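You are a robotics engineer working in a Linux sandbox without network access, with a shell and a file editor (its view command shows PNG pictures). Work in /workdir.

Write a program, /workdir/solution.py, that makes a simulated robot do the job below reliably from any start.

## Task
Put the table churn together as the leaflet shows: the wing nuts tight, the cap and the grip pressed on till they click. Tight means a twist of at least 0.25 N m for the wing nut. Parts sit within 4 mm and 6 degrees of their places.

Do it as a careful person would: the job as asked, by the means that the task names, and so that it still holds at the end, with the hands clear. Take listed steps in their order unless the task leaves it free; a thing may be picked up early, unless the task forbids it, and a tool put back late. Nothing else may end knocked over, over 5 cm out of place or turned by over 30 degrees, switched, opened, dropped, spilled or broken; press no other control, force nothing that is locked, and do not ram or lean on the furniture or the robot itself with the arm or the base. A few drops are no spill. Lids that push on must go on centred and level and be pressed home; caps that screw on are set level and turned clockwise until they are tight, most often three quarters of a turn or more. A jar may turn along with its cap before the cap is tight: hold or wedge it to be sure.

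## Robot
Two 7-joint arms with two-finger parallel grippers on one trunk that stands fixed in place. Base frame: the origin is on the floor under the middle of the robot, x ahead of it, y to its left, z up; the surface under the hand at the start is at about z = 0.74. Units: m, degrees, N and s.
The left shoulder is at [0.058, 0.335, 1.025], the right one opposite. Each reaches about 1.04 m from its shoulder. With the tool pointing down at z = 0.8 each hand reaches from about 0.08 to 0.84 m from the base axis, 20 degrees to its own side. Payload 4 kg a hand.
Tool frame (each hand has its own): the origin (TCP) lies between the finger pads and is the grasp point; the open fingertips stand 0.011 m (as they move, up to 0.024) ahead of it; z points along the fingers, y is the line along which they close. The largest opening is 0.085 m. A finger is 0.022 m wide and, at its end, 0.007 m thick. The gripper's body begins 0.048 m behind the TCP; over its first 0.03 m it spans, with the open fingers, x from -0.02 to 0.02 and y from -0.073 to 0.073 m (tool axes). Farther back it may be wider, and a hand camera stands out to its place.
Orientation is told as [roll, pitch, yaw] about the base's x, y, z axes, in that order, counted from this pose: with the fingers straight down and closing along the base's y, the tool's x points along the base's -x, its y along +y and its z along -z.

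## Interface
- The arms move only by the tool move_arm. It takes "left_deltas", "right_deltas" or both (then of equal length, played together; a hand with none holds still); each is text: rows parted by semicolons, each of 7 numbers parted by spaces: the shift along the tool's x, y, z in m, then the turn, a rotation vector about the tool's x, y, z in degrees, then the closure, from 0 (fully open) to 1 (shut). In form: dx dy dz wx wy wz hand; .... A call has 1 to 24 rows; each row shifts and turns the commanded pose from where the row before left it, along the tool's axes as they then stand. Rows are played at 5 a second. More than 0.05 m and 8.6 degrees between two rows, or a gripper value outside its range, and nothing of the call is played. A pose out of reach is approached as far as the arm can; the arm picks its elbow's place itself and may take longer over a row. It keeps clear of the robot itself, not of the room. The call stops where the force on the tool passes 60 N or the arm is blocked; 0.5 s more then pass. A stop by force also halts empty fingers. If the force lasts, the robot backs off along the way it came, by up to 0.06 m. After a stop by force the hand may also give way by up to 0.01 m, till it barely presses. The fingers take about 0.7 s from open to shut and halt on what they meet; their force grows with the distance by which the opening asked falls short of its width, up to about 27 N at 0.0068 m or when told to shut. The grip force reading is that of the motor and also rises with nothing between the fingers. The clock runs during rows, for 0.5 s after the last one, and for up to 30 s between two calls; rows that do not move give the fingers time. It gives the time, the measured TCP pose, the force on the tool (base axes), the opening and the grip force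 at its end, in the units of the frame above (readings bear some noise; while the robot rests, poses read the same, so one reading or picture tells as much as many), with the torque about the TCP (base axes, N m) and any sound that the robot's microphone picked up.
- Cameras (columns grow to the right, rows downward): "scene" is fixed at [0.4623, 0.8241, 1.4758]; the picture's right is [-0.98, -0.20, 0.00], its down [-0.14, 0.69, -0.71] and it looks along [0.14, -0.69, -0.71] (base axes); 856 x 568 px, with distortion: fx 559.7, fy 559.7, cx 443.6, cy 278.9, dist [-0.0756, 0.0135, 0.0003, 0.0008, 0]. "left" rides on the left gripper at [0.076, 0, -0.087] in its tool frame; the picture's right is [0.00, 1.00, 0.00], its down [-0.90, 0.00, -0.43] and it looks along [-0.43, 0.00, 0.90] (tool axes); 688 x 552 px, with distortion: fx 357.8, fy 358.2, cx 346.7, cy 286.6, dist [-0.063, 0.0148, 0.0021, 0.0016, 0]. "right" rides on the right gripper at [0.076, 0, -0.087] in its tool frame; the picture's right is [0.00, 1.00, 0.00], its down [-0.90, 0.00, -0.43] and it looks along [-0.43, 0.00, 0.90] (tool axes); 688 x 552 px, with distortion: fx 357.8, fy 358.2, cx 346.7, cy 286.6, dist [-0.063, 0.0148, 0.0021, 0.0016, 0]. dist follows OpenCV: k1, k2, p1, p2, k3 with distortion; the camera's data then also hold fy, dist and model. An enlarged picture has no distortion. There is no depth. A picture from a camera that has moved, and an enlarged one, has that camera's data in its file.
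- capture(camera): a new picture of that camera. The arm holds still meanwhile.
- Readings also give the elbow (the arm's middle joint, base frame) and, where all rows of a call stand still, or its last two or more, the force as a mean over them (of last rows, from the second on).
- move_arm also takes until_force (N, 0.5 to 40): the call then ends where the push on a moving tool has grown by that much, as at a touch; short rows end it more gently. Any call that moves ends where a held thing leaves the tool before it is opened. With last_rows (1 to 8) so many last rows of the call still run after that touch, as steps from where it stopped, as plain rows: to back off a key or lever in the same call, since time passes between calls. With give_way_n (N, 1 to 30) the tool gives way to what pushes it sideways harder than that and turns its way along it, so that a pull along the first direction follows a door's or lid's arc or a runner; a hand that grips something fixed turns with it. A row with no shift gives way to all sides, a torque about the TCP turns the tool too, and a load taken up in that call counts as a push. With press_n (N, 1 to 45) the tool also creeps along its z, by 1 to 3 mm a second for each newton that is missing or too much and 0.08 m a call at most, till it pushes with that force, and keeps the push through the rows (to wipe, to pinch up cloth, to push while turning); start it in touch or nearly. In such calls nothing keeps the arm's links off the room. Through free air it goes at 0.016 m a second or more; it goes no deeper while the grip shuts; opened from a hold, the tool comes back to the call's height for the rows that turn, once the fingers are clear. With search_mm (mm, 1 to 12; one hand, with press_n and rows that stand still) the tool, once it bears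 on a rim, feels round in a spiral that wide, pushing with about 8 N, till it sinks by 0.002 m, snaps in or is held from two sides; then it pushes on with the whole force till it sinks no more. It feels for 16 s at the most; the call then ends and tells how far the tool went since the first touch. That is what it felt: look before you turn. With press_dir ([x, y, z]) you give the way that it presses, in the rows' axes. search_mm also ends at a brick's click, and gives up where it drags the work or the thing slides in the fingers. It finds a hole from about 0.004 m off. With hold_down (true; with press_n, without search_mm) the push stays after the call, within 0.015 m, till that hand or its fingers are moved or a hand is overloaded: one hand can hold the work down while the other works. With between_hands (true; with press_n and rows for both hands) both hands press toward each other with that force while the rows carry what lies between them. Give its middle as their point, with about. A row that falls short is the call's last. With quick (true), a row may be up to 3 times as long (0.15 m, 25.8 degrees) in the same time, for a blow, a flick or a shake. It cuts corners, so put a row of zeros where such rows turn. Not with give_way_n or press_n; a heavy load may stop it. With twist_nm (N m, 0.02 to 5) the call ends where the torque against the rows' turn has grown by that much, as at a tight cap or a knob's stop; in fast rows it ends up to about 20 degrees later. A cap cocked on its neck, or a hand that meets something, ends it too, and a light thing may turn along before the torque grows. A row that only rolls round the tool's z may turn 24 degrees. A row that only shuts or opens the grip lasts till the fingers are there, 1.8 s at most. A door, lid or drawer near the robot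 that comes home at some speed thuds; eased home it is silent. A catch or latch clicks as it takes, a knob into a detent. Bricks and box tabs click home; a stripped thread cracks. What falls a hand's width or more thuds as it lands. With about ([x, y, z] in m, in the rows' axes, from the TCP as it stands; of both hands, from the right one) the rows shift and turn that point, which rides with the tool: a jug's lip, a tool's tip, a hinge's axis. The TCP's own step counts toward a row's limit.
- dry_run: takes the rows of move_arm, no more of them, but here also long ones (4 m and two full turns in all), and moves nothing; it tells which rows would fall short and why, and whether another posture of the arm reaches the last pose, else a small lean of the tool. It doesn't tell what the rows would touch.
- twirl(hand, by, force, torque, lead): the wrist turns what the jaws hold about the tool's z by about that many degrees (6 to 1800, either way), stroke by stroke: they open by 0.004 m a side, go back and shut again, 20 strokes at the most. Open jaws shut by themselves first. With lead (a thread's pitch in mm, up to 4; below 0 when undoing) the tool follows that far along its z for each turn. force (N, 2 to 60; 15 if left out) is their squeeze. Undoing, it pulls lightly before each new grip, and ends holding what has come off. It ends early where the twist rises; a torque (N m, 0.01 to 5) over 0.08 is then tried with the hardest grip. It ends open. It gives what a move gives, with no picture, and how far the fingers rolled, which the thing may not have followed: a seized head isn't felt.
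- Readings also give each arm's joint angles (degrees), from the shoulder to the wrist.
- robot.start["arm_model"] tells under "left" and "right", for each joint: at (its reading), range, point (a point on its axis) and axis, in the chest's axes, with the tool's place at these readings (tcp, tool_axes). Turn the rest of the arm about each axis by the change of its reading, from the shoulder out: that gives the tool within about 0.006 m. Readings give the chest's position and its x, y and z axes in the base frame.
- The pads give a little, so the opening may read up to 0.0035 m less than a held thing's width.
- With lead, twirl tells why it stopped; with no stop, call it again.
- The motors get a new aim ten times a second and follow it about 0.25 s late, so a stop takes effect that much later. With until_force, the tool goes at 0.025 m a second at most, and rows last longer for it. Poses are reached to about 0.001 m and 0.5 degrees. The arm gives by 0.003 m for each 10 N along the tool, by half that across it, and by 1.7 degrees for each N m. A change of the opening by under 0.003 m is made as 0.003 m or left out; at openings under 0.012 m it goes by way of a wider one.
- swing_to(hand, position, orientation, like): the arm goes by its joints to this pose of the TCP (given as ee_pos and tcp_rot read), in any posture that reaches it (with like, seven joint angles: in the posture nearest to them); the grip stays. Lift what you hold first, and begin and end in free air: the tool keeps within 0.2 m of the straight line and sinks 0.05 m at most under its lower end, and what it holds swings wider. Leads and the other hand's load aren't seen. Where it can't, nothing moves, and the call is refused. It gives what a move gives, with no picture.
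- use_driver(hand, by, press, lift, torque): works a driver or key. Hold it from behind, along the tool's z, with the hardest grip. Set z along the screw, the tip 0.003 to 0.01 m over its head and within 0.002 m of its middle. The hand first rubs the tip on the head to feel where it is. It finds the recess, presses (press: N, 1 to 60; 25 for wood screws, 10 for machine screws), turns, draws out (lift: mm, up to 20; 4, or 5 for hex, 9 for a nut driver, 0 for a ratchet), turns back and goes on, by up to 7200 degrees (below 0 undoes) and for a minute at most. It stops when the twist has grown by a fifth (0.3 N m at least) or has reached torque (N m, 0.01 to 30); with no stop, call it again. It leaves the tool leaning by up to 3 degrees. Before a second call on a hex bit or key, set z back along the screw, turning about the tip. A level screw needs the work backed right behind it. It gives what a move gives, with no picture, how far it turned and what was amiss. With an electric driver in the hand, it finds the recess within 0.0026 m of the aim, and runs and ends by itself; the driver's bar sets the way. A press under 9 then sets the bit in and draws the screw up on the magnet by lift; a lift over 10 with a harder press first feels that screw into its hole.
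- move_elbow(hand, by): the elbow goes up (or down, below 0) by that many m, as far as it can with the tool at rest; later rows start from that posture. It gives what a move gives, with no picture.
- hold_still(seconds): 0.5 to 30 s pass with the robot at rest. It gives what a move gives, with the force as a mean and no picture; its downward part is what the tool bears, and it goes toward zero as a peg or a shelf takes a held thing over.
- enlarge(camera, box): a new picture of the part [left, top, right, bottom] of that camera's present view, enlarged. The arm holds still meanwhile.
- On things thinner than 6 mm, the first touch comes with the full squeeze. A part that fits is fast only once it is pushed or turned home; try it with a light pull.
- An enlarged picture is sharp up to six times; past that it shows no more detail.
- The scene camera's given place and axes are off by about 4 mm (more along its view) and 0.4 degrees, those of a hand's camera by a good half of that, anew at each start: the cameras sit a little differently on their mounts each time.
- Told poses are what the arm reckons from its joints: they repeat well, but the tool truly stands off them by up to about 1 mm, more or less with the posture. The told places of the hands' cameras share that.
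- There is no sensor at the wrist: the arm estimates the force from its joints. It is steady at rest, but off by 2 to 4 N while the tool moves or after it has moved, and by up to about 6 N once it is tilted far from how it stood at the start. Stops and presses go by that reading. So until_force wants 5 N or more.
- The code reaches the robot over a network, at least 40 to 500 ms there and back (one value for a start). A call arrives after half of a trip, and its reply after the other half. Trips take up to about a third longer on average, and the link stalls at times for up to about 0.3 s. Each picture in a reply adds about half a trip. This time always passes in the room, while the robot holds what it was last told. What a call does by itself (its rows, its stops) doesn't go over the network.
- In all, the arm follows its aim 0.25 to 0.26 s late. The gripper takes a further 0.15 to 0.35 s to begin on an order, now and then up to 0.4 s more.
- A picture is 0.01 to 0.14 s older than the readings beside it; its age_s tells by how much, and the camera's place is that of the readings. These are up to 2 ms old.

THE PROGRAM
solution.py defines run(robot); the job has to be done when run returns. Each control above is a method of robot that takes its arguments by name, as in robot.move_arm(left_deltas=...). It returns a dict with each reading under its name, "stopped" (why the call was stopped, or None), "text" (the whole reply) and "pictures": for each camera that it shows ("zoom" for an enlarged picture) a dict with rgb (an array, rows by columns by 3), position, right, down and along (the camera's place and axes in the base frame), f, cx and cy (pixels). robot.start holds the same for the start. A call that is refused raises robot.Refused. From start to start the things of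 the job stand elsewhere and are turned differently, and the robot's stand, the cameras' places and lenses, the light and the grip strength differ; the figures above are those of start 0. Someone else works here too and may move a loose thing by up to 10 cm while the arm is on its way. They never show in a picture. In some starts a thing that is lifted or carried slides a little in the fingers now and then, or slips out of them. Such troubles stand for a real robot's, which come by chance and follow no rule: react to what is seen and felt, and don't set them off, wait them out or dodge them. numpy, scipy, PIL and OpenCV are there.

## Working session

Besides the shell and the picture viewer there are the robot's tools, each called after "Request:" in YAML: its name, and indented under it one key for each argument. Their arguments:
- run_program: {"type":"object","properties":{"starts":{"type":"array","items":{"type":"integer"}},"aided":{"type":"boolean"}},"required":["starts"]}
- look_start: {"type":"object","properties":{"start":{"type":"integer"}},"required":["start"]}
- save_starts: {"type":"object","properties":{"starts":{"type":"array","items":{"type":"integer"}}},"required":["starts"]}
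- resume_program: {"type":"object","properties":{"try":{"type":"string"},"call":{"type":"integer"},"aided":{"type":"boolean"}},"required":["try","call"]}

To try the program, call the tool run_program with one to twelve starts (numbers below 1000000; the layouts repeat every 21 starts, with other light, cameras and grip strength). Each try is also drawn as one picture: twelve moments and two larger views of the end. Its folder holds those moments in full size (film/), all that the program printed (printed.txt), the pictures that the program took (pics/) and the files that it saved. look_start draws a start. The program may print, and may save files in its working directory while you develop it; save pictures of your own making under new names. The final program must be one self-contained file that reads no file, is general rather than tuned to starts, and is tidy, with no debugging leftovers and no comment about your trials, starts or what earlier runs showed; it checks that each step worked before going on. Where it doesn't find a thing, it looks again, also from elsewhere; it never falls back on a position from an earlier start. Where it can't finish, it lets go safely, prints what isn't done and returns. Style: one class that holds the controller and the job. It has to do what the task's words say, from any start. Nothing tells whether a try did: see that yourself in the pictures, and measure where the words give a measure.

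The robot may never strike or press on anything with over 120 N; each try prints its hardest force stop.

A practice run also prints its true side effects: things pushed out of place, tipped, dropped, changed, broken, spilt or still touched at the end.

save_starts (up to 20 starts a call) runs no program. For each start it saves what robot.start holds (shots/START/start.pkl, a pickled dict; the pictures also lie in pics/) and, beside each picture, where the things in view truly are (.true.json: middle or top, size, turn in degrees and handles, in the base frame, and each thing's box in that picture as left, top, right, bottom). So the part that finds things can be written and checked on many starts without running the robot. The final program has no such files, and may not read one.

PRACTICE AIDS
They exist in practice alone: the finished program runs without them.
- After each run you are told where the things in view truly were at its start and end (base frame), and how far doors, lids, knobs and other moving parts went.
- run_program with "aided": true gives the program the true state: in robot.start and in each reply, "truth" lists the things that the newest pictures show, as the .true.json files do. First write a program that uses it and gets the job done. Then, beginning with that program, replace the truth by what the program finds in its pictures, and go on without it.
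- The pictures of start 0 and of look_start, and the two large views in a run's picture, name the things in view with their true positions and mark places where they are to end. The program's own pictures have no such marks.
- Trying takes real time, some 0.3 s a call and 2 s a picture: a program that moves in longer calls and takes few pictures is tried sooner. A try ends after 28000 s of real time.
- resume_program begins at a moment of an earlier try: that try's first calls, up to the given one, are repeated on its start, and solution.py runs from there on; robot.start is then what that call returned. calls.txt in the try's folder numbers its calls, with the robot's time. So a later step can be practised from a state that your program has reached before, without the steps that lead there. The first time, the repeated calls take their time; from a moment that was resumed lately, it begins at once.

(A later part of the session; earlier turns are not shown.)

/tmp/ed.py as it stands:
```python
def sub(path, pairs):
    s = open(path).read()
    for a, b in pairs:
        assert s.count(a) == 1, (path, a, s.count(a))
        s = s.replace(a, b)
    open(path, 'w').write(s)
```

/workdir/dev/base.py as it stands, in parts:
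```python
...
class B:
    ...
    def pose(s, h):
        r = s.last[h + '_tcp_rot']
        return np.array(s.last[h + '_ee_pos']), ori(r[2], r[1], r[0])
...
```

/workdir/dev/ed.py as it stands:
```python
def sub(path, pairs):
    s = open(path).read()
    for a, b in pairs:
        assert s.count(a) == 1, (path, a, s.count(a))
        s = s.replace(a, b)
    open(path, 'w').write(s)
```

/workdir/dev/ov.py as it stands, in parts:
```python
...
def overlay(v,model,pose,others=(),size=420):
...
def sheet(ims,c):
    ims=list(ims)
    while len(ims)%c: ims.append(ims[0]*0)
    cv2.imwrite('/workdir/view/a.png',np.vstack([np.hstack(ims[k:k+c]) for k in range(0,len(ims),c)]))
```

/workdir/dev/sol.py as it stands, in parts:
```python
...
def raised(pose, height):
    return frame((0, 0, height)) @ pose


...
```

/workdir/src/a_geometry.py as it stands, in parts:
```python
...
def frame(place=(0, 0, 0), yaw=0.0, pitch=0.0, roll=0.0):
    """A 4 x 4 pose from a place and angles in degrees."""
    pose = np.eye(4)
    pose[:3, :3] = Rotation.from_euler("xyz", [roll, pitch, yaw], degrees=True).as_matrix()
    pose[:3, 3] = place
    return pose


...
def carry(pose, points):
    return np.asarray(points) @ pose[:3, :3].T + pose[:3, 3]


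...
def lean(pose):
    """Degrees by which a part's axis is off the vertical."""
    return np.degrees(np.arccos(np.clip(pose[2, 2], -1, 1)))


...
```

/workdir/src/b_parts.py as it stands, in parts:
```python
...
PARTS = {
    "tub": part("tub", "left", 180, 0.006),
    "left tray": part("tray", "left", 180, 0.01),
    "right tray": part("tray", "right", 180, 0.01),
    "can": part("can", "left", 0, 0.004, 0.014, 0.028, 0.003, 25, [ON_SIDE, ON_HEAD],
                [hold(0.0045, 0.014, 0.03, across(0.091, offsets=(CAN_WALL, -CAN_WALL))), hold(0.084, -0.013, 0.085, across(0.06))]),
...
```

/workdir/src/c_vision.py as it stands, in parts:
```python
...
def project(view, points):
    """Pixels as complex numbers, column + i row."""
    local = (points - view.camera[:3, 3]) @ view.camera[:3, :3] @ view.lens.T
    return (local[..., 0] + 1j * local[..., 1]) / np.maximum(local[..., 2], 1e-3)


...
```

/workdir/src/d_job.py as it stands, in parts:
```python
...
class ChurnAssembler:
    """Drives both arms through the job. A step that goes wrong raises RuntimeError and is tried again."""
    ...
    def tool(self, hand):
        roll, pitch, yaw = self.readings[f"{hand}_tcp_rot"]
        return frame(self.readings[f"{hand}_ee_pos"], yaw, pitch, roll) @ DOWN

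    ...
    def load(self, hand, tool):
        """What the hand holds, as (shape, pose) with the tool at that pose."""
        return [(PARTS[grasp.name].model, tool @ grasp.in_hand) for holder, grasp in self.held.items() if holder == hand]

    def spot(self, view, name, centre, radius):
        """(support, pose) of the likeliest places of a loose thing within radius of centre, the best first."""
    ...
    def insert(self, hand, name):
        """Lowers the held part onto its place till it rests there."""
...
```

```bash
cd /workdir && cat dev/hooks.py dev/drop.py dev/build.py dev/t8.py dev/ov.py dev/sum.sh dev/lg.sh dev/vv.py
```

```text
# ======== development only
import pickle, time, traceback
np.set_printoptions(precision=1, suppress=True, linewidth=200)
_DEV = Record(n=0, me=None, truth={}, now=[], t0=time.time())
def _p(pose): return '%s y%.1f l%.1f' % (pose[:3, 3] * 1000, heading(pose), lean(pose))
def _name(model): return [k for k, v in SHAPES.items() if v is model][0]
def _log(*a): print('%6.1f' % _DEV.me.readings['clock'], *a)
def _draw(view, seen):
    im = np.clip(255 * (view.image[..., ::-1] / 255) ** 0.8, 0, 255).astype(np.uint8).copy()
    for p, n in zip(seen.pixels, seen.normals):
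        a, b = p + 1j * n * 1.5, p - 1j * n * 1.5
        cv2.line(im, (int(a.real * 16), int(a.imag * 16)), (int(b.real * 16), int(b.imag * 16)), (0, 255, 0), 1, cv2.LINE_AA, 4)
    return im
_settle, _search = settle, search
_quiet = [False]
def settle(views, model, pose, pivot, span, leeway, others=()):
    share, found = _settle(views, model, pose, pivot, span, leeway, others); view = views[0]
    if not _quiet[0]:
        _DEV.n += 1
        d = inv(pivot) @ found @ inv(pose) @ pivot
        _log('  fit#%d v%d %s %.2f' % (_DEV.n, view.id, _name(model), share), _p(found), 'moved', d[:3, 3] * 1000, Rotation.from_matrix(d[:3, :3]).as_rotvec(degrees=True))
        cv2.imwrite('f%03d.jpg' % _DEV.n, _draw(view, visible(view, model, found, others)))
        pickle.dump((view.id, _name(model), pose, pivot, span, leeway, [(_name(m), p) for m, p in others]), open('f%03d.pkl' % _DEV.n, 'wb'))
    return share, found
_make_out = make_out
def make_out(views, name, place, others):
    _quiet[0] = True; t = time.process_time()
    try: share, found = _make_out(views, name, place, others)
    finally: _quiet[0] = False
    _DEV.n += 1; model = PARTS[name].model
    pickle.dump(([v.id for v in views], name, place, [(_name(m), p) for m, p in others], share, found), open('m%03d.pkl' % _DEV.n, 'wb'))
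    _log('  STUDY#%d v%s %s %.2f %.0fs' % (_DEV.n, [v.id for v in views], name, share, time.process_time() - t), '' if found is None else '%s mid %s' % (_p(found), carry(found, model.middle) * 1000))
    _true(name)
    return share, found
def _true(name):
    for t in _DEV.now:
        if t['name'].endswith(name.split()[-1]) and t['centre'][2] < 0.87: _log('  TRUE', t['name'], t['centre'], t['yaw'], t['tilt'])
def search(view, spec, lies, places):
    _quiet[0] = True; t = time.process_time(); model = spec.model
    try: fits = _search(view, spec, lies, places)
    finally: _quiet[0] = False
    if fits: _log('  search v%d %s %.1fs' % (view.id, _name(model), time.process_time() - t), ' | '.join('%.2f %s' % (s, _p(p)) for s, p in fits[:2]))
    return fits
class Dev(ChurnAssembler):
    views = 0; shut_at = 0
    def take(self, reply):
        if reply.get('stopped'): _log('  STOP', reply['stopped'][:110])
        if reply.get('heard'): _log('  HEARD', reply['heard'])
        if 'out of reach' in reply['text']: _log('  REACH', [l for l in reply['text'].split('\n') if 'out of reach' in l][0][:120])
        for t in reply.get('truth') or []: _DEV.truth[t['name'] + ('%.1f' % t['centre'][2] if 'nut' in t['name'] else '')] = t
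        if reply.get('truth'): _DEV.now = reply['truth']
        r = super().take(reply)
        if 'left the tool' in (reply.get('stopped') or ''):
            h = 'left' if '(left' in reply['stopped'] else 'right'
            _log('  SLIP', self.held[h].name if h in self.held else '?', 'since shut %.1f' % (self.readings['clock'] - self.shut_at), self.state(h), 'grip', self.readings[h + '_finger_force'])
        return r
    def view_of(self, hand, picture):
        v = super().view_of(hand, picture); self.views += 1; v.id = self.views
        pickle.dump(({**picture, 'rgb': cv2.imencode('.jpg', picture['rgb'], [1, 97])[1]}, self.tool(hand), self.opening(hand), self.mount_error[hand]), open('v%03d.pkl' % v.id, 'wb'))
        return v
    def state(self, h):
        r = self.readings
        return 'tcp %s F %s Mz %.2f o %.1f J %s' % (_p(self.tool(h) @ DOWN), np.array(r[h + '_contact_force']), r[h + '_moment'][2], r[h + '_opening'] * 1000, [int(j) for j in r[h + '_joint angles']])
    def lower(self, hand, goal, force=7):
        e = (self.tool(hand) - goal)[:3, 3] * 1000
        r = super().lower(hand, goal, force); _log('  lower from', e, 'to', (self.tool(hand) - goal)[:3, 3] * 1000, self.state(hand)); return r
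    def play(self, hand, rows, **k):
        r = super().play(hand, rows, **k)
        if 'twist_nm' in k or (len(rows) == 2 and np.any(rows[1])) or 'about' in k: _log('  play', self.state(hand))
        return r
    def fingers(self, hand, width):
        super().fingers(hand, width)
        if width == 0 and hand not in self.held: self.shut_at = self.readings['clock']; _log('  shut', self.state(hand))
    def calibrate_camera(self, hand):
        super().calibrate_camera(hand); e = self.mount_error[hand]; _log('  cal', e[:3] * 1000, (np.degrees(e[3:]) * 100).round(), _p(self.tub))
    def lift(self, hand, g):
        ih, tool, name = g.in_hand, g.tool, g.name
        _log('  LIFT', name, _p(self.loose[name]), 'hold', [h is g.hold for h in PARTS[name].holds].index(True), 'tool', _p(tool @ DOWN), 'wind %.0f pitch %.0f slant %.0f open %.0f cost %.2f land %.2f' % (self.wind(hand, tool), np.degrees(np.arcsin(tool[2, 0])), np.degrees(np.arctan2(ih[0, 2], -ih[2, 2])), g.opening * 1000, g.cost, landing(g)[0])); super().lift(hand, g)
    def can_travel(self, hand, goal):
        r = super().can_travel(hand, goal)
        if not r: _log('  dry run refuses', _p(goal @ DOWN), 'wind %.0f pitch %.0f' % (self.wind(hand, goal), np.degrees(np.arcsin(goal[2, 0]))))
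        return r
    def feasible(self, hand, options):
        t = time.process_time(); options = list(options); r = super().feasible(hand, options)
        _log('  options', len(options), 'best %.2f' % min([o.cost for o in options], default=99), 'took', None if r is None else '%.2f' % r.cost, 'cpu %.0f' % time.process_time()); return r
    def straighten(self, hand):
        j = self.joints(hand); super().straighten(hand)
        if np.abs(j - self.joints(hand)).max() > 5: _log('  SWING', hand, j, self.joints(hand))
    def slide_tub(self, hand, goal):
        _log('  slide', hand, _p(self.tub), '->', _p(goal), 'strain %.3f -> %.3f' % (self.tub_strain(self.tub), self.tub_strain(goal))); super().slide_tub(hand, goal)
    def attempt(self, step, *a):
        _log('=== ', step.__name__, *a, 'real %.0f cpu %.0f' % (time.time() - _DEV.t0, time.process_time()))
        r = super().attempt(step, *a)
        if a and _DEV.truth and a[0] in PARTS:
            for k, t in _DEV.truth.items():
                if a[0].split()[-1] == t['name'].split()[-1] or 'tub' in k: _log('  TRUE', k, t['centre'], t['yaw'], t['tilt'], t['foot_top_z'])
        return r
def run(robot):
    _DEV.me = Dev(robot)
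    try: _DEV.me.run()
    except Exception: traceback.print_exc(); print(traceback.format_exc())
    print('-' * 2500)


# ======== deliberate drops, to practise the recovery
class Drop(Dev):
    only = None; broken = False
    def pick_up(self, hand, name):
        while self.todo.get(name, 0) > 0:
            super().pick_up(hand, name)
            self.todo[name] -= 1
            top = self.above(hand, self.tool(hand)); self.go(hand, top)
            tilt = self.rng.uniform(15, 55); az = self.rng.uniform(0, 6.28)
            self.move(hand, frame(top[:3, 3] + [*self.rng.uniform(-0.025, 0.025, 2), 0], heading(top), np.clip(tilt * np.cos(az), -45, 45), np.clip(tilt * np.sin(az), -35, 35)) @ DOWN)
            self.last[name] = self.tool(hand)[:3, 3]
            _log('  DROP', name, _p(self.tool(hand) @ DOWN))
            self.held.pop(hand); self.fingers(hand, 0.085); self.play(hand, [np.zeros(6)] * 5)
            self.move(hand, frame(top[:3, 3], heading(top)) @ DOWN)
            t = self.readings['clock']
        super().pick_up(hand, name)
        _log('  RECOVERED', name)
    def screw_down(self, hand, name):
        self.fitted[name] = frame((STUD_AT[name], 0, PARTS[name].seat + 0.007), heading(self.tool(hand)) - heading(self.tub)); self.let_go(hand, 0.05)
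    def loose_only(self, name):
        hand = PARTS[name].hand; self.pick_up(hand, name); self.set_down(hand)
    def run(self):
        self.rng = np.random.default_rng(int(abs(self.readings['left_ee_pos'][0] * 1e4 + self.readings['right_ee_pos'][1] * 1e5)) + SEED)
        self.todo = dict(TODO)
        for hand in SIDES: self.attempt(self.straighten, hand)
        self.attempt(self.bring_tub_near)
        for hand in ('right', 'left'): self.attempt(self.calibrate_camera, hand)
        fitting = FITTING
        for name in LEAFLET:
            if fitting or name in TODO:
                if not self.attempt(self.fit if fitting else self.loose_only, name): _log('  FAILED', name); fitting = False
        if self.working: self.attempt(self.park, self.working)
def run(robot):
    _DEV.me = Drop(robot)
    try: _DEV.me.run()
    except Exception: traceback.print_exc(); print(traceback.format_exc())
    print('-' * 2500)
SEED, FITTING, TODO = 0, True, {name: 1 for name in LEAFLET}
import sys,glob
s=''.join(open(f).read() for f in sorted(glob.glob('/workdir/src/*.py')))
open('/workdir/dev/sol.py','w').write(s)
for a in sys.argv[1:]: s+=open('/workdir/dev/%s.py'%('hooks' if a=='dev' else a)).read()
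open('/workdir/solution.py','w').write(s); compile(s,'solution.py','exec')
import sys,time; sys.path.insert(0,'/workdir/dev')
from ov import *
np.set_printoptions(precision=1,suppress=True)
class R: start={}; Refused=KeyError
ims=[]
for run,i,name,tub in (('023_start9',67,'crank',(0.55,0)),('023_start9',67,'cap',(0.55,0)),('023_start9',67,'right tray',(0.55,0)),('023_start12',60,'second nut',(0.57,-0.04)),('023_start10',45,'can',(0.9,0.1)),('023_start10',45,'dasher',(0.59,0.016)),('023_start10',45,'left tray',(0.59,0.016)),('023_start14',124,'crank',(0.54,0.016)),('018_start3',39,'dasher',(0.54,0.016)),('023_start16',14,'left tray',(0.54,0.016)),('023_start20',40,'right tray',(0.54,0.016)),('023_start9',15,'left tray',(0.54,0.016))):
    v=load(run,i); me=ChurnAssembler(R); me.tub=frame((*tub,0.74))
    t=time.time(); fits=me.spot(v,name,v.tool[:3,3],0.26); print(run,name,'%.1fs'%(time.time()-t),[('%.2f'%s,p[:3,3]*1000,round(lean(p))) for s,p in fits[:2]])
    if not fits: continue
    s,p=fits[0]
    if 'tray' not in name:
        t=time.time(); m=carry(p,PARTS[name].model.middle); s,p=make_out([v],name,(m[0],m[1],0.743),[]); print('   study %.1fs %.2f'%(time.time()-t,s),p[:3,3]*1000,round(lean(p)))
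    ims.append(overlay(v,PARTS[name].model,p,size=340))
sheet(ims,4)
import sys,time; sys.path.insert(0,'/workdir/dev')
from vv import *
from sol import *
def overlay(v,model,pose,others=(),size=420):
    seen=visible(v,model,pose,others); px=project(v,carry(pose,model.points))
    lo=np.array([px.real.min(),px.imag.min()]); hi=np.array([px.real.max(),px.imag.max()]); c=(lo+hi)/2; k=size/((hi-lo).max()*1.25)
    M=np.array([[k,0,size/2-k*c[0]],[0,k,size/2-k*c[1]]]); im=cv2.warpAffine(np.clip(255*(v.image[...,::-1]/255)**.75,0,255).astype(np.uint8),M,(size,size),flags=cv2.INTER_CUBIC)
    if len(seen.points)>=12:
        near=max(1.0,0.0004*pixels_per_metre(v,seen.points.mean(0))); off,clear=edge_offsets(v,seen,round(near)+1); full=level(v,1)
        col=full.colours[(seen.colours,*lookup(full,seen.pixels-(near+.7)*seen.normals))]
        for p,o,cl,co in zip(seen.pixels,off,clear,col):
            colr=(0,0,255) if abs(o)>=near else (255,0,255) if co<.3 else (255,255,0) if cl<.5 else (0,255,0)
            cv2.circle(im,(int((k*(p.real-c[0])+size/2)*16),int((k*(p.imag-c[1])+size/2)*16)),24,colr,-1,cv2.LINE_AA,4)
    cv2.putText(im,'%.2f'%support(v,model,pose,others),(4,18),0,.6,(0,255,0),2)
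    return im
def sheet(ims,c):
    ims=list(ims)
    while len(ims)%c: ims.append(ims[0]*0)
    cv2.imwrite('/workdir/view/a.png',np.vstack([np.hstack(ims[k:k+c]) for k in range(0,len(ims),c)]))
#!/bin/bash
# sum.sh runs... : troubles and twist readings
for r in "$@"; do echo "## $r $(grep -E '^ *[0-9.]+ ===  park' $r/printed.txt | awk '{print $1}')"; grep -E "Trouble|SLIP|Not done|REACH|slide|Traceback|Error" $r/printed.txt | sed -e 's/out of reach, approached as far as the arm can//; s/  */ /g' | cut -c1-${W:-140}
awk '/===/{p=($4=="first"||$4=="second"); if(s)print s; s=p?"  "$4":":""; n=0} p&&/torque grew/{s=s" |"; n=1} p&&n&&/ play /{for(i=1;i<=NF;i++) if($i=="Mz") s=s" "$(i+1)} p&&/TRUE churn/{s=s" tub "$8}' $r/printed.txt | cut -c1-200; done
#!/bin/bash
# lg.sh run [from] [to] : terse log
awk -v a=${2:-0} -v b=${3:-99999} '{ if ($1+0==$1) t=$1+0; if (t>=a && t<=b && $0!="." && $0 !~ /^-----/) print }' /workdir/runs/$1/printed.txt | sed -e 's/STOP stopped in row \([0-9]*\) (\([a-z]*\) hand): the force on the tool changed.*/touch \1/' -e 's/  */ /g' -e 's/\[ /[/g' | cut -c1-${W:-150}
import sys,pickle,cv2,numpy as np
sys.path.insert(0,'/workdir/dev')
import sol
def load(run,i):
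    pic,tool,op,me=pickle.load(open('/workdir/runs/%s/v%03d.pkl'%(run,i),'rb'))
    pic['rgb']=cv2.imdecode(pic['rgb'],1)
    v=sol.correct(sol.make_view(pic,tool,op),me); v.opening=op; return v
if __name__=='__main__':
    run=sys.argv[1]; ims=[]
    for i in sys.argv[3:]:
        v=load(run,int(i)); im=v.image[...,::-1].astype(np.uint8).copy(); cv2.putText(im,i,(5,25),0,0.9,(0,255,0),2); ims.append(cv2.resize(im,(516,414),interpolation=cv2.INTER_AREA))
        print(i,(v.tool[:3,3]*1000).round(),round(sol.heading(v.tool)))
    c=int(sys.argv[2])
    while len(ims)%c: ims.append(ims[0]*0)
    cv2.imwrite('/workdir/view/a.png',np.vstack([np.hstack(ims[k:k+c]) for k in range(0,len(ims),c)]))
```

```bash
cd /workdir && cat > dev/t9.py <<'E'
import sys,time; sys.path.insert(0,'/workdir/dev')
from ov import *
np.set_printoptions(precision=1,suppress=True)
class R: start={}; Refused=KeyError
v=load('023_start9',67); me=ChurnAssembler(R); me.tub=frame((0.55,0,0.74))
fits=me.spot(v,'cap',v.tool[:3,3],0.26)
ims=[]
for s,p in fits[:3]:
    print(s,p[:3,3]*1000,lean(p)); ims.append(overlay(v,PARTS['cap'].model,p,size=420))
px=project(v,carry(fits[0][1],PARTS['cap'].model.middle)); x,y=int(px.real),int(px.imag)
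ims.append(cv2.resize(v.image[y-25:y+25,x-25:x+25,::-1].astype(np.uint8),(420,420),interpolation=cv2.INTER_CUBIC))
sheet(ims,4)
E
python3 dev/t9.py; nproc; free -g | head -2; ls runs | tail -5; du -sh runs; df -h /workdir | tail -1
```

```text
0.6822703808311807 [ 713.3 -441.3  742.8] 2.091309789151873e-06
0.1758949582643153 [ 742.5 -647.2  743. ] 8.537736462515939e-07
0.15642078830569464 [ 742.7 -647.8  743. ] 8.537736462515939e-07
2
               total        used        free      shared  buff/cache   available
Mem:               3           0           3           0           0           3
023_start4
023_start6
023_start7
023_start9
024_start6
2.3G	runs
/dev/vda        252G  3.9G   78G   5% /
```

View /workdir/view/a.png

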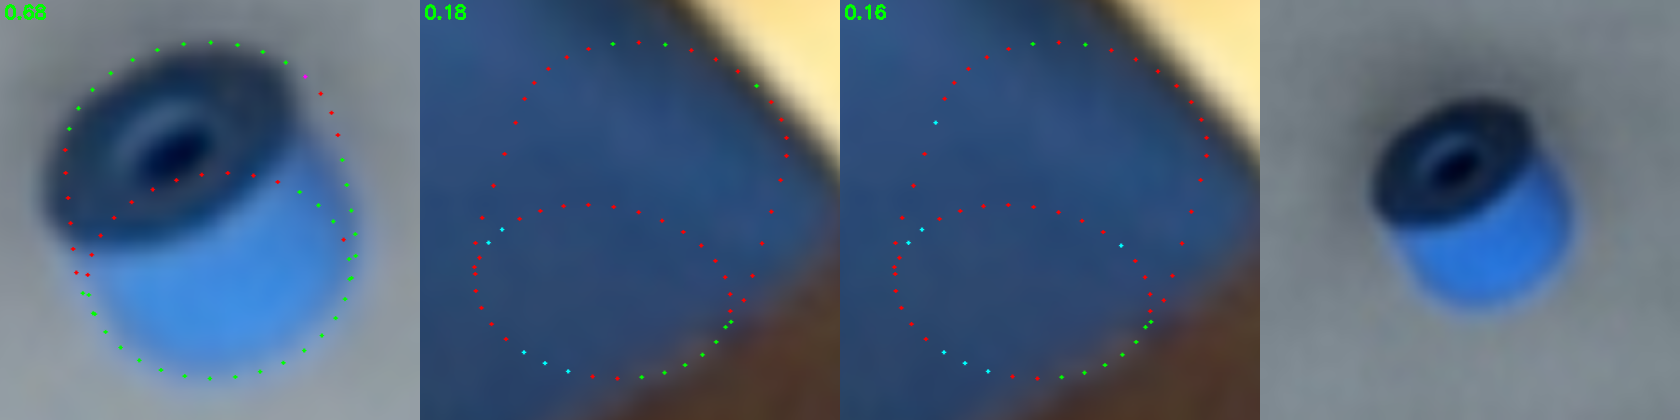

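```bash
cd /workdir && python3 dev/build.py dev drop && tail -1 solution.py
```

```text
SEED, FITTING, TODO = 0, True, {name: 1 for name in LEAFLET}
```

Request:
run_program:
  starts: [0,5]
  aided: true

```text
start 0: the program ran to its end; ended at 0 s after 0 calls; force stops 0; side effects: none; picture: runs/025_start0/film.png
truly, at the start (base frame, m): churn tub middle [0.628, 0.126, 0.825], turned 102.0 degrees; cream can middle [0.701, 0.454, 0.796], turned -94.0 degrees; dasher middle [0.62, 0.364, 0.826], turned -74.0 degrees; can lid middle [0.557, 0.467, 0.757], turned -94.0 degrees; red bridge middle [0.604, -0.098, 0.751], turned 13.0 degrees; black crank middle [0.521, -0.215, 0.766], turned 134.0 degrees; wing nut middle [0.703, -0.147, 0.754], turned -7.0 degrees; wing nut middle [0.718, -0.211, 0.754], turned 23.0 degrees; shaft cap middle [0.619, -0.188, 0.752], turned -96.0 degrees; wooden grip middle [0.636, -0.231, 0.767], turned -77.0 degrees; crank tray middle [0.62, -0.167, 0.747], turned -77.0 degrees
truly, at the end (base frame, m): churn tub middle [0.628, 0.126, 0.825], turned 102.0 degrees; cream can middle [0.701, 0.454, 0.796], turned -94.0 degrees; dasher middle [0.62, 0.364, 0.826], turned -74.0 degrees; can lid middle [0.557, 0.467, 0.757], turned -94.0 degrees; red bridge middle [0.604, -0.098, 0.751], turned 13.0 degrees; black crank middle [0.521, -0.215, 0.766], turned 134.0 degrees; wing nut middle [0.703, -0.147, 0.754], turned -7.0 degrees; wing nut middle [0.718, -0.211, 0.754], turned 23.0 degrees; shaft cap middle [0.619, -0.188, 0.752], turned -96.0 degrees; wooden grip middle [0.636, -0.231, 0.767], turned -77.0 degrees; crank tray middle [0.62, -0.167, 0.747], turned -77.0 degrees
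------------------------------------------------------------------------------------------------------------------------------------------------------------------------------------------------------------------------------------------------------------------------------------------------------------------------------------------------------------------------------------------------------------------------------------------------------------------------------------------------------------------------------------------------------------------------------------------------------------------------------------------------------------------------------------------------------------------------------------------------------------------------------------------------------------------------------------------------------------------------------------------------------------------------------------------------------------------------------------------------------------------------------------------------------------------------------------------------------------------------------------------------------------------------------------------------------------------------------------------------------------------------------------------------------------------------------------------------------------------------------------------------------------------------------------------------------------------------------------------------------------------------------------------------------------------------------------------------------------------------------------------------------------------------------------------------------------------------------------------------------------------------------------------------------------------------------------------------------------------------------------------------------------------------------------------------------------------------------------------------------------------------------------------------------------------------------------------------------------------------------------------------------------------------------------------------------------------------------------------------------------------------------------------------------------------------------------------------------------------------------------------------------------------------------------------------------------------------------------------------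---------------------------------------------------------------------------------------------------

start 5: the program ran to its end; ended at 0 s after 0 calls; force stops 0; side effects: none; picture: runs/025_start5/film.png
truly, at the start (base frame, m): churn tub middle [0.638, 0.023, 0.825], turned 30.0 degrees; cream can middle [0.661, 0.374, 0.796], turned -84.0 degrees; dasher middle [0.597, 0.271, 0.826], turned -64.0 degrees; can lid middle [0.517, 0.361, 0.757], turned -84.0 degrees; red bridge middle [0.622, -0.2, 0.751], turned 10.0 degrees; black crank middle [0.545, -0.308, 0.766], turned -66.0 degrees; wing nut middle [0.718, -0.254, 0.754], turned -10.0 degrees; wing nut middle [0.73, -0.319, 0.754], turned 20.0 degrees; shaft cap middle [0.634, -0.269, 0.752], turned -80.0 degrees; wooden grip middle [0.629, -0.331, 0.756], turned 145.0 degrees; cream can tray middle [0.597, 0.321, 0.747], turned -84.0 degrees; crank tray middle [0.634, -0.269, 0.747], turned -80.0 degrees
truly, at the end (base frame, m): churn tub middle [0.638, 0.023, 0.825], turned 30.0 degrees; cream can middle [0.661, 0.374, 0.796], turned -84.0 degrees; dasher middle [0.597, 0.271, 0.826], turned -64.0 degrees; can lid middle [0.517, 0.361, 0.757], turned -84.0 degrees; red bridge middle [0.622, -0.2, 0.751], turned 10.0 degrees; black crank middle [0.545, -0.308, 0.766], turned -66.0 degrees; wing nut middle [0.718, -0.254, 0.754], turned -10.0 degrees; wing nut middle [0.73, -0.319, 0.754], turned 20.0 degrees; shaft cap middle [0.634, -0.269, 0.752], turned -80.0 degrees; wooden grip middle [0.629, -0.331, 0.756], turned 145.0 degrees; cream can tray middle [0.597, 0.321, 0.747], turned -84.0 degrees; crank tray middle [0.634, -0.269, 0.747], turned -80.0 degrees
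------------------------------------------------------------------------------------------------------------------------------------------------------------------------------------------------------------------------------------------------------------------------------------------------------------------------------------------------------------------------------------------------------------------------------------------------------------------------------------------------------------------------------------------------------------------------------------------------------------------------------------------------------------------------------------------------------------------------------------------------------------------------------------------------------------------------------------------------------------------------------------------------------------------------------------------------------------------------------------------------------------------------------------------------------------------------------------------------------------------------------------------------------------------------------------------------------------------------------------------------------------------------------------------------------------------------------------------------------------------------------------------------------------------------------------------------------------------------------------------------------------------------------------------------------------------------------------------------------------------------------------------------------------------------------------------------------------------------------------------------------------------------------------------------------------------------------------------------------------------------------------------------------------------------------------------------------------------------------------------------------------------------------------------------------------------------------------------------------------------------------------------------------------------------------------------------------------------------------------------------------------------------------------------------------------------------------------------------------------------------------------------------------------------------------------------------------------------------------------------------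---------------------------------------------------------------------------------------------------
```

```bash
cd /workdir && head -30 runs/025_start0/printed.txt | cut -c1-200
```

```text
   0.0 ===  straighten left real 0 cpu 1
   0.0 ===  straighten right real 0 cpu 1
   0.0 ===  bring_tub_near real 0 cpu 1
Traceback (most recent call last):
  File "solution.py", line 1720, in run
    try: _DEV.me.run()
         ~~~~~~~~~~~^^
  File "solution.py", line 1711, in run
    self.attempt(self.bring_tub_near)
    ~~~~~~~~~~~~^^^^^^^^^^^^^^^^^^^^^
  File "solution.py", line 1674, in attempt
    r = super().attempt(step, *a)
  File "solution.py", line 1542, in attempt
    step(*arguments)
    ~~~~^^^^^^^^^^^^
  File "solution.py", line 1098, in bring_tub_near
    self.find_tub("left")
    ~~~~~~~~~~~~~^^^^^^^^
  File "solution.py", line 1025, in find_tub
    self.travel(hand, self.within_reach(hand, self.pointing(hand, place, wind)))
    ~~~~~~~~~~~^^^^^^^^^^^^^^^^^^^^^^^^^^^^^^^^^^^^^^^^^^^^^^^^^^^^^^^^^^^^^^^^^
  File "solution.py", line 825, in travel
    self.park(OTHER[hand])
    ~~~~~~~~~^^^^^^^^^^^^^
  File "solution.py", line 852, in park
    self.travel(hand, self.pointing(hand, (0.47, 0.47 * SIDES[hand], 1.03), 20))
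    ~~~~~~~~~~~^^^^^^^^^^^^^^^^^^^^^^^^^^^^^^^^^^^^^^^^^^^^^^^^^^^^^^^^^^^^^^^^^
  File "solution.py", line 827, in travel
    way, over = self.route(hand, goal), self.above(hand, goal)
                ~~~~~~~~~~^^^^^^^^^^^^
```

```bash
cd /workdir && sed -n 30,50p runs/025_start0/printed.txt | cut -c1-200
```

```text
                ~~~~~~~~~~^^^^^^^^^^^^
  File "solution.py", line 820, in route
    return [raised(pose, max(0.0, height - pose[2, 3])) for pose in stops[start[2, 3] > height - 0.002:]]
                                                                    ~~~~~^^^^^^^^^^^^^^^^^^^^^^^^^^^^^^^
TypeError: slice indices must be integers or None or have an __index__ method
Traceback (most recent call last):
  File "solution.py", line 1720, in run
    try: _DEV.me.run()
         ~~~~~~~~~~~^^
  File "solution.py", line 1711, in run
    self.attempt(self.bring_tub_near)
    ~~~~~~~~~~~~^^^^^^^^^^^^^^^^^^^^^
  File "solution.py", line 1674, in attempt
    r = super().attempt(step, *a)
  File "solution.py", line 1542, in attempt
    step(*arguments)
    ~~~~^^^^^^^^^^^^
  File "solution.py", line 1098, in bring_tub_near
    self.find_tub("left")
    ~~~~~~~~~~~~~^^^^^^^^
  File "solution.py", line 1025, in find_tub
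```

```bash
cd /workdir && python3 - <<'E'
import sys; sys.path.insert(0,'dev')
from ed import sub
sub('src/d_job.py',[("""        return [raised(pose, max(0.0, height - pose[2, 3])) for pose in stops[start[2, 3] > height - 0.002:]]
""","""        skipped = 1 if start[2, 3] > height - 0.002 else 0
        return [raised(pose, max(0.0, height - pose[2, 3])) for pose in stops[skipped:]]
""")])
E
python3 dev/build.py dev drop; python3 -m pyflakes dev/sol.py 2>&1 | head
```

```text
python3.13: No module named pyflakes
```

Request:
run_program:
  starts: [5]
  aided: true

```text
start 5: the program ran to its end; ended at 2463 s after 1123 calls; force stops 0; side effects: churn dasher was dropped, not set down; churn can was dropped, not set down; churn lid was dropped, not set down; churn bridge was dropped, not set down; churn crank was dropped, not set down; picture: runs/026_start5/film.png
truly, at the start (base frame, m): churn tub middle [0.638, 0.023, 0.825], turned 30.0 degrees; cream can middle [0.661, 0.374, 0.796], turned -84.0 degrees; dasher middle [0.597, 0.271, 0.826], turned -64.0 degrees; can lid middle [0.517, 0.361, 0.757], turned -84.0 degrees; red bridge middle [0.622, -0.2, 0.751], turned 10.0 degrees; black crank middle [0.545, -0.308, 0.766], turned -66.0 degrees; wing nut middle [0.718, -0.254, 0.754], turned -10.0 degrees; wing nut middle [0.73, -0.319, 0.754], turned 20.0 degrees; shaft cap middle [0.634, -0.269, 0.752], turned -80.0 degrees; wooden grip middle [0.629, -0.331, 0.756], turned 145.0 degrees; cream can tray middle [0.597, 0.321, 0.747], turned -84.0 degrees; crank tray middle [0.634, -0.269, 0.747], turned -80.0 degrees
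truly, at the end (base frame, m): churn tub middle [0.543, -0.01, 0.825], turned 45.0 degrees; cream can middle [0.684, 0.32, 0.789], turned -8.0 degrees; dasher middle [0.544, 0.254, 0.826], turned 151.0 degrees; can lid middle [0.53, 0.342, 0.757], turned -32.0 degrees; red bridge middle [0.645, -0.2, 0.751], turned 3.0 degrees; black crank middle [0.59, -0.327, 0.766], turned -106.0 degrees; wing nut middle [0.722, -0.281, 0.754], turned -31.0 degrees; wing nut middle [0.699, -0.316, 0.754], turned 93.0 degrees; shaft cap middle [0.657, -0.265, 0.752], turned 179.0 degrees; wooden grip middle [0.642, -0.329, 0.767], turned -72.0 degrees; cream can tray middle [0.593, 0.321, 0.747], turned -83.0 degrees; crank tray middle [0.657, -0.265, 0.747], turned -77.0 degrees
------------------------------------------------------------------------------------------------------------------------------------------------------------------------------------------------------------------------------------------------------------------------------------------------------------------------------------------------------------------------------------------------------------------------------------------------------------------------------------------------------------------------------------------------------------------------------------------------------------------------------------------------------------------------------------------------------------------------------------------------------------------------------------------------------------------------------------------------------------------------------------------------------------------------------------------------------------------------------------------------------------------------------------------------------------------------------------------------------------------------------------------------------------------------------------------------------------------------------------------------------------------------------------------------------------------------------------------------------------------------------------------------------------------------------------------------------------------------------------------------------------------------------------------------------------------------------------------------------------------------------------------------------------------------------------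---------------------------------------------------------------------------------------------------------------------------------------------------------------------------------------------------------------------------------------------------------------------------------------------------------------------------------------------------------------------------------------------------------------------------------------------------------------------------------------------------------------------------------------------------------------------------------------------------------------------------------------------------------------------------------------------------------------------------------------------------------------------------------------------------------------------------------------------------------------------------------------------------------------
```

```bash
cd /workdir && grep -vE "fit#|search v|options|lower from|shut |STOP stopped in row" runs/026_start5/printed.txt | sed -e 's/  */ /g' -e 's/\[ /[/g' | cut -c1-170 | head -150
```

```text
 0.0 === straighten left real 0 cpu 1
 0.0 === straighten right real 0 cpu 1
 0.0 === bring_tub_near real 0 cpu 1
 10.1 slide left [637.6 18.5 739.2] y29.7 l0.0 -> [557.6 -31.5 739.2] y29.7 l0.0 strain 0.089 -> 0.000
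 53.2 slide right [552.7 -10.4 738.4] y42.8 l0.0 -> [542.7 -10.4 738.4] y42.8 l0.0 strain 0.006 -> 0.000
 75.6 === calibrate_camera right real 56 cpu 9
 90.1 cal [-1.2 -2.3 -1. ] [-4. -14. 5.] [542.6 -9.5 740. ] y44.6 l0.0
 90.1 === calibrate_camera left real 69 cpu 11
 114.4 cal [1.2 2.5 0.5] [-15. -13. -2.] [543.5 -10.5 740. ] y44.6 l0.0
 114.4 === fit can real 87 cpu 13
 123.4 LIFT can [661.2 373.1 744.5] y0.6 l0.0 hold 0 tool [661.6 329.7 845.4] y0.6 l0.0 wind 1 pitch -0 slant -0 open 30 cost 0.00 land 0.00
 158.1 REACH left hand out of reach, approached as far as the arm can: row 3 (row 3: joint 6 at its end (1 is at the shoulder); short
 159.2 DROP can [641.7 347.7 1023.1] y-49.4 l46.6
 159.2 HEARD thud
 187.4 STUDY#20 v[22, 23, 24] can 0.69 10s [594.1 324.3 788.9] y-132.5 l89.7 mid [556.2 283. 789.2]
 187.4 TRUE cream can [0.558, 0.286, 0.788] 138.0 90
 187.4 LIFT can [594.1 324.3 788.9] y-132.5 l89.7 hold 0 tool [495.5 281. 795.1] y-132.5 l49.7 wind 234 pitch 50 slant -40 open 30 cost 0.67 land 0.13
Trouble: the fingers missed the can
 241.4 STUDY#22 v[27, 28, 29] can 0.65 10s [606.8 303. 788.6] y-158.8 l89.4 mid [554.6 282.7 789.2]
 241.4 TRUE cream can [0.558, 0.284, 0.789] 111.0 90
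 241.4 LIFT can [606.8 303. 788.6] y-158.8 l89.4 hold 1 tool [547.2 279.8 813.2] y21.2 l9.4 wind 28 pitch -9 slant 80 open 85 cost 0.40 land 0.27
Trouble: the left arm stopped: stopped in row 3 (left hand): the held thing left the tool; the commanded pose is now the measured one
 286.7 STUDY#24 v[32, 33, 34] can 0.60 10s [605.7 303.1 787. ] y-157.8 l89.2 mid [553.8 281.7 787.8]
 286.7 TRUE cream can [0.558, 0.284, 0.788] 113.0 90
 286.7 LIFT can [605.7 303.1 787. ] y-157.8 l89.2 hold 1 tool [546.6 278.7 811.9] y22.5 l9.2 wind 29 pitch -9 slant 80 open 85 cost 0.31 land 0.27
Trouble: the left arm stopped: stopped in row 3 (left hand): the held thing left the tool; the commanded pose is now the measured one
 329.8 STUDY#26 v[37, 38, 39] can 0.63 15s [506. 265.7 789.9] y21.0 l90.0 mid [558.4 285.8 789.9]
 329.8 TRUE cream can [0.555, 0.285, 0.789] 111.0 90
 329.8 LIFT can [506. 265.7 789.9] y21.0 l90.0 hold 1 tool [558.1 285.7 813.9] y-159.0 l10.0 wind 207 pitch 10 slant 100 open 85 cost 1.48 land 0.75
Trouble: the left arm stopped: stopped in row 3 (left hand): the held thing left the tool; the commanded pose is now the measured one
 380.1 STUDY#28 v[42, 43, 44] can 0.66 11s [506.5 261. 788.9] y21.7 l89.9 mid [558.6 281.7 789. ]
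 380.1 TRUE cream can [0.555, 0.281, 0.788] 112.0 90
 380.1 LIFT can [506.5 261. 788.9] y21.7 l89.9 hold 1 tool [558.3 281.6 813. ] y-158.3 l10.1 wind 208 pitch 10 slant 100 open 85 cost 1.66 land 0.75
Trouble: the left arm stopped: stopped in row 3 (left hand): the held thing left the tool; the commanded pose is now the measured one
 425.8 STUDY#30 v[47, 48, 49] can 0.67 11s [502.9 258.5 788.9] y22.4 l89.7 mid [554.8 279.9 789.3]
 425.8 TRUE cream can [0.551, 0.279, 0.788] 113.0 90
 425.8 LIFT can [502.9 258.5 788.9] y22.4 l89.7 hold 1 tool [558.3 281.3 813.6] y-157.6 l0.3 wind 209 pitch 0 slant 90 open 85 cost 1.21 land 0.51
 492.4 STUDY#32 v[52, 53, 54] can 0.90 17s [654.5 351.4 847.3] y-7.4 l179.9 mid [654.4 351.5 791.2]
 492.4 TRUE cream can [0.654, 0.352, 0.796] 15.0 180
 492.4 LIFT can [654.5 351.4 847.3] y-7.4 l179.9 hold 1 tool [656.8 369.9 803. ] y82.6 l49.9 wind 79 pitch 50 slant -130 open 85 cost 2.54 land 2.13
Trouble: the left arm stopped: stopped in row 4 (left hand): the held thing left the tool; the commanded pose is now the measured one
 561.2 STUDY#34 v[57, 58, 59] can 0.73 10s [699.8 368.3 788.4] y-97.6 l89.8 mid [692.4 312.7 788.7]
 561.2 TRUE cream can [0.693, 0.316, 0.789] -7.0 90
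 561.2 LIFT can [699.8 368.3 788.4] y-97.6 l89.8 hold 1 tool [691.4 304.7 812.7] y82.4 l9.7 wind 85 pitch -10 slant 80 open 85 cost 0.52 land 0.27
Trouble: the left arm stopped: stopped in row 3 (left hand): the held thing left the tool; the commanded pose is now the measured one
 605.4 STUDY#36 v[62, 63, 64] can 0.72 14s [689.4 368.8 789.4] y-97.7 l89.9 mid [681.9 313.2 789.5]
 605.4 TRUE cream can [0.682, 0.317, 0.789] -7.0 90
 605.4 LIFT can [689.4 368.8 789.4] y-97.7 l89.9 hold 1 tool [680.8 305.2 813.5] y82.4 l9.9 wind 85 pitch -10 slant 80 open 85 cost 0.38 land 0.27
Trouble: the left arm stopped: stopped in row 3 (left hand): the held thing left the tool; the commanded pose is now the measured one
 653.1 STUDY#38 v[67, 68, 69] can 0.77 12s [671.2 266.3 789.2] y82.1 l89.9 mid [679. 321.8 789.3]
 653.1 TRUE cream can [0.678, 0.319, 0.789] -8.0 90
 653.1 LIFT can [671.2 266.3 789.2] y82.1 l89.9 hold 1 tool [680.1 329.8 813.3] y-97.9 l9.9 wind 263 pitch -10 slant 80 open 85 cost 0.55 land 0.27
Trouble: the left arm stopped: stopped in row 3 (left hand): the held thing left the tool; the commanded pose is now the measured one
 686.0 TRUE churn tub [0.543, -0.01, 0.825] 45.0 0 [0.74, 0.91]
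 686.0 TRUE cream can [0.684, 0.32, 0.789] -8.0 90 [0.733, 0.845]
 686.0 FAILED can
 686.0 === loose_only dasher real 646 cpu 183
 715.8 STUDY#40 v[72, 73, 74] dasher 0.78 63s [616.3 245.2 744.1] y30.3 l0.0 mid [616.3 245.2 809.9]
 715.8 TRUE dasher [0.616, 0.246, 0.826] -59.0 0
 715.8 LIFT dasher [616.3 245.2 744.1] y30.3 l0.0 hold 0 tool [616.3 245.2 876.1] y0.3 l0.0 wind 9 pitch -0 slant 0 open 40 cost 0.01 land 0.00
 762.7 REACH left hand out of reach, approached as far as the arm can: row 4 (row 4: joint 6 at its end (1 is at the shoulder); short
 764.4 DROP dasher [609.5 240.8 1054. ] y2.5 l18.3
 764.4 HEARD thud
 790.6 STUDY#42 v[77, 78, 79] dasher 0.47 60s [581.2 249. 774.9] y85.4 l91.0 mid [585.3 314.7 773.7]
 790.6 TRUE dasher [0.586, 0.331, 0.774] -3.0 90
 790.6 LIFT dasher [581.2 249. 774.9] y85.4 l91.0 hold 0 tool [588.8 371. 784.5] y-93.6 l11.0 wind 263 pitch -11 slant 80 open 40 cost 0.48 land 0.27
 892.4 STUDY#44 v[82, 83, 84] dasher 0.79 54s [541.6 252.3 744.3] y55.8 l0.0 mid [541.6 252.3 810.1]
 892.4 TRUE dasher [0.541, 0.253, 0.826] 146.0 0
 892.4 LIFT dasher [541.6 252.3 744.3] y55.8 l0.0 hold 0 tool [541.6 252.3 876.3] y-4.2 l0.0 wind 5 pitch 0 slant 0 open 40 cost 0.02 land 0.00
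 937.0 RECOVERED dasher
 954.0 TRUE churn tub [0.543, -0.01, 0.825] 45.0 0 [0.74, 0.91]
 954.0 TRUE dasher [0.544, 0.254, 0.826] 151.0 0 [0.744, 0.908]
 954.0 === loose_only lid real 1034 cpu 403
 957.3 LIFT lid [499.3 355.8 744.1] y0.4 l0.0 hold 0 tool [499.3 355.8 781.2] y15.4 l0.0 wind 13 pitch 0 slant 0 open 55 cost 0.01 land 0.00
 989.8 DROP lid [481.7 366.4 958.8] y14.3 l15.3
 989.8 HEARD thud
1004.5 STUDY#48 v[90, 91, 92] lid 0.84 4s [495.8 365.4 745.2] y8.1 l1.4 mid [496. 365.4 756.3]
1004.5 TRUE can lid [0.496, 0.366, 0.758] -93.0 1
1004.5 LIFT lid [495.8 365.4 745.2] y8.1 l1.4 hold 0 tool [496.7 365.5 782.3] y8.1 l1.4 wind 4 pitch 1 slant 0 open 55 cost 0.01 land 0.00
1029.0 RECOVERED lid
1047.8 TRUE churn tub [0.543, -0.01, 0.825] 45.0 0 [0.74, 0.91]
1047.8 TRUE can lid [0.53, 0.342, 0.757] -32.0 0 [0.744, 0.771]
1047.8 === loose_only bridge real 1118 cpu 422
1052.7 LIFT bridge [621.6 -199.2 743.9] y9.7 l0.0 hold 0 tool [621.6 -199.2 768.9] y9.7 l0.0 wind 4 pitch -0 slant -0 open 62 cost 0.23 land 0.00
1075.8 DROP bridge [616.9 -215.9 947.2] y10.7 l24.1
1075.8 HEARD thud
1090.6 STUDY#52 v[98, 99, 100] bridge 0.88 15s [621.1 -221. 744.2] y7.8 l0.0 mid [621.1 -221. 752.6]
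1090.6 TRUE red bridge [0.622, -0.221, 0.751] 8.0 0
1090.6 LIFT bridge [621.1 -221. 744.2] y7.8 l0.0 hold 0 tool [621.1 -221. 769.2] y7.8 l0.0 wind 4 pitch 0 slant 0 open 51 cost 0.73 land 0.00
1128.0 RECOVERED bridge
1145.5 TRUE churn tub [0.543, -0.01, 0.825] 45.0 0 [0.74, 0.91]
1145.5 TRUE red bridge [0.624, -0.209, 0.751] 3.0 0 [0.744, 0.758]
1145.5 === loose_only first nut real 1205 cpu 442
1148.0 LIFT first nut [717.4 -253.2 744.2] y169.9 l0.0 hold 0 tool [717.4 -253.2 771.1] y-10.1 l0.0 wind 17 pitch -0 slant -0 open 27 cost 0.32 land 0.00
1167.5 DROP first nut [724.8 -274.2 949. ] y-15.3 l35.8
1167.5 HEARD thud
1183.5 STUDY#56 v[106, 107, 108] first nut 0.76 7s [730.5 -247.3 752.8] y51.4 l90.6 mid [734.5 -241.8 752.7]
1183.5 TRUE wing nut [0.737, -0.24, 0.753] -36.0 90
1183.5 TRUE wing nut [0.73, -0.321, 0.754] 17.0 0
1183.5 LIFT first nut [730.5 -247.3 752.8] y51.4 l90.6 hold 2 tool [732. -237.2 772. ] y-36.0 l13.8 wind 44 pitch -14 slant -165 open 34 cost 2.46 land 2.00
1255.0 STUDY#58 v[111, 112, 113] first nut 0.76 7s [700.6 -287.6 752.8] y169.1 l89.6 mid [694. -286.1 752.8]
1255.0 TRUE wing nut [0.692, -0.286, 0.753] 78.0 90
1255.0 TRUE wing nut [0.73, -0.321, 0.754] 17.0 0
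1255.0 LIFT first nut [700.6 -287.6 752.8] y169.1 l89.6 hold 1 tool [678.3 -282.6 768. ] y-12.6 l29.6 wind 17 pitch -30 slant 60 open 52 cost 1.12 land 0.20
1322.8 STUDY#60 v[116, 117, 118] first nut 0.86 8s [691.5 -256.2 744.3] y-8.6 l0.0 mid [691.5 -256.2 751.1]
1322.8 TRUE wing nut [0.692, -0.257, 0.754] -8.0 0
1322.8 TRUE wing nut [0.73, -0.321, 0.754] 17.0 0
1322.8 LIFT first nut [691.5 -256.2 744.3] y-8.6 l0.0 hold 0 tool [691.5 -256.2 771.2] y-8.6 l0.0 wind 16 pitch -0 slant 0 open 36 cost 0.27 land 0.00
1350.5 RECOVERED first nut
1368.9 TRUE churn tub [0.543, -0.01, 0.825] 45.0 0 [0.74, 0.91]
1368.9 TRUE wing nut0.8 [0.73, -0.321, 0.754] 17.0 0 [0.744, 0.764]
1368.9 TRUE wing nut0.9 [0.699, -0.288, 0.93] -26.0 0 [0.92, 0.94]
1368.9 === loose_only second nut real 1404 cpu 472
1371.6 LIFT second nut [730.1 -320.7 744.1] y16.9 l0.0 hold 0 tool [730.1 -320.7 770.9] y-163.1 l0.0 wind 164 pitch -0 slant 0 open 27 cost 1.22 land 0.00
1398.0 DROP second nut [724.5 -330.2 948.8] y-159.8 l21.1
1398.0 HEARD thud
1417.5 STUDY#64 v[124, 125, 126] second nut 0.66 7s [735.4 -300.2 758.1] y-16.7 l127.4 mid [737. -295. 754.]
1417.5 TRUE wing nut [0.699, -0.287, 0.754] -25.0 0
1417.5 TRUE wing nut [0.738, -0.293, 0.752] -16.0 127
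1417.5 LIFT second nut [735.4 -300.2 758.1] y-16.7 l127.4 hold 1 tool [739.4 -287.2 768.7] y-107.2 l22.6 wind 111 pitch 23 slant 150 open 44 cost 4.32 land 2.20
1484.5 SWING right [20.8 38.1 0. 106.9 105.8 42.6 -140.6] [-39.6 19.2 -30.5 76. 9.7 87.4 152.1]
1497.9 STUDY#66 v[129, 130, 131] second nut 0.73 7s [729.9 -311. 758.5] y-116.7 l127.6 mid [734.8 -313.4 754.4]
1497.9 TRUE wing nut [0.699, -0.287, 0.754] -25.0 0
1497.9 TRUE wing nut [0.738, -0.315, 0.752] -116.0 127
1497.9 LIFT second nut [729.9 -311. 758.5] y-116.7 l127.6 hold 1 tool [741.6 -316.7 766.9] y-26.2 l2.4 wind 28 pitch -2 slant -130 open 52 cost 3.20 land 2.23
1563.6 STUDY#68 v[134, 135, 136] second nut 0.77 7s [701.6 -308.7 753.4] y-71.3 l90.1 mid [703.8 -315.1 753.4]
1563.6 TRUE wing nut [0.7, -0.285, 0.754] -24.0 0
1563.6 TRUE wing nut [0.706, -0.318, 0.753] -160.0 90
1563.6 LIFT second nut [701.6 -308.7 753.4] y-71.3 l90.1 hold 1 tool [707.1 -324.8 765.7] y109.0 l0.1 wind 252 pitch -0 slant 90 open 52 cost 1.37 land 0.71
1624.1 SWING right [60.4 54.6 65.1 108.1 24.6 -2.8 -82.1] [-39. 18.6 -29. 76.5 9. 86.8 152.6]
1636.6 STUDY#70 v[139, 140, 141] second nut 0.75 8s [734.1 -308.4 744.6] y-11.1 l0.0 mid [734.1 -308.4 751.4]
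1636.6 TRUE wing nut [0.705, -0.284, 0.754] -32.0 0
1636.6 TRUE wing nut [0.735, -0.309, 0.754] 169.0 0
1636.6 LIFT second nut [734.1 -308.4 744.6] y-11.1 l0.0 hold 0 tool [734.1 -308.4 771.4] y-11.1 l0.0 wind 13 pitch -0 slant -0 open 36 cost 0.35 land 0.00
1664.0 RECOVERED second nut
1683.8 TRUE churn tub [0.543, -0.01, 0.825] 45.0 0 [0.74, 0.91]
1683.8 TRUE wing nut0.8 [0.681, -0.318, 0.754] 92.0 0 [0.744, 0.764]
1683.8 TRUE wing nut0.9 [0.68, -0.319, 0.933] 92.0 0 [0.922, 0.943]
1683.8 === loose_only crank real 1669 cpu 518
1687.9 LIFT crank [540.1 -283.6 744.2] y-64.0 l0.0 hold 0 tool [540.1 -283.6 770.4] y-64.0 l0.0 wind 70 pitch 0 slant -0 open 37 cost 0.59 land 0.00
Trouble: the crank is no longer where it was
1704.5 LIFT crank [560.6 -306. 743.9] y-63.2 l0.0 hold 0 tool [560.6 -306. 770.2] y-63.2 l0.0 wind 66 pitch 0 slant 0 open 46 cost 0.04 land 0.00
1725.9 DROP crank [562.7 -323.4 947.9] y-58.1 l23.7
1743.3 STUDY#76 v[150, 151, 152] crank 0.85 9s [543.9 -243.2 744.4] y-96.4 l0.0 mid [539. -286.3 767.4]
1743.3 TRUE black crank [0.542, -0.269, 0.766] -96.0 0
1743.3 LIFT crank [543.9 -243.2 744.4] y-96.4 l0.0 hold 0 tool [543.9 -243.2 770.7] y-96.4 l0.0 wind 107 pitch -0 slant 0 open 46 cost 0.07 land 0.00
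1769.9 RECOVERED crank
1788.3 TRUE churn tub [0.543, -0.01, 0.825] 45.0 0 [0.74, 0.91]
1788.3 TRUE black crank [0.57, -0.326, 0.766] -110.0 0 [0.744, 0.789]
1788.3 === loose_only cap real 1753 cpu 534
```

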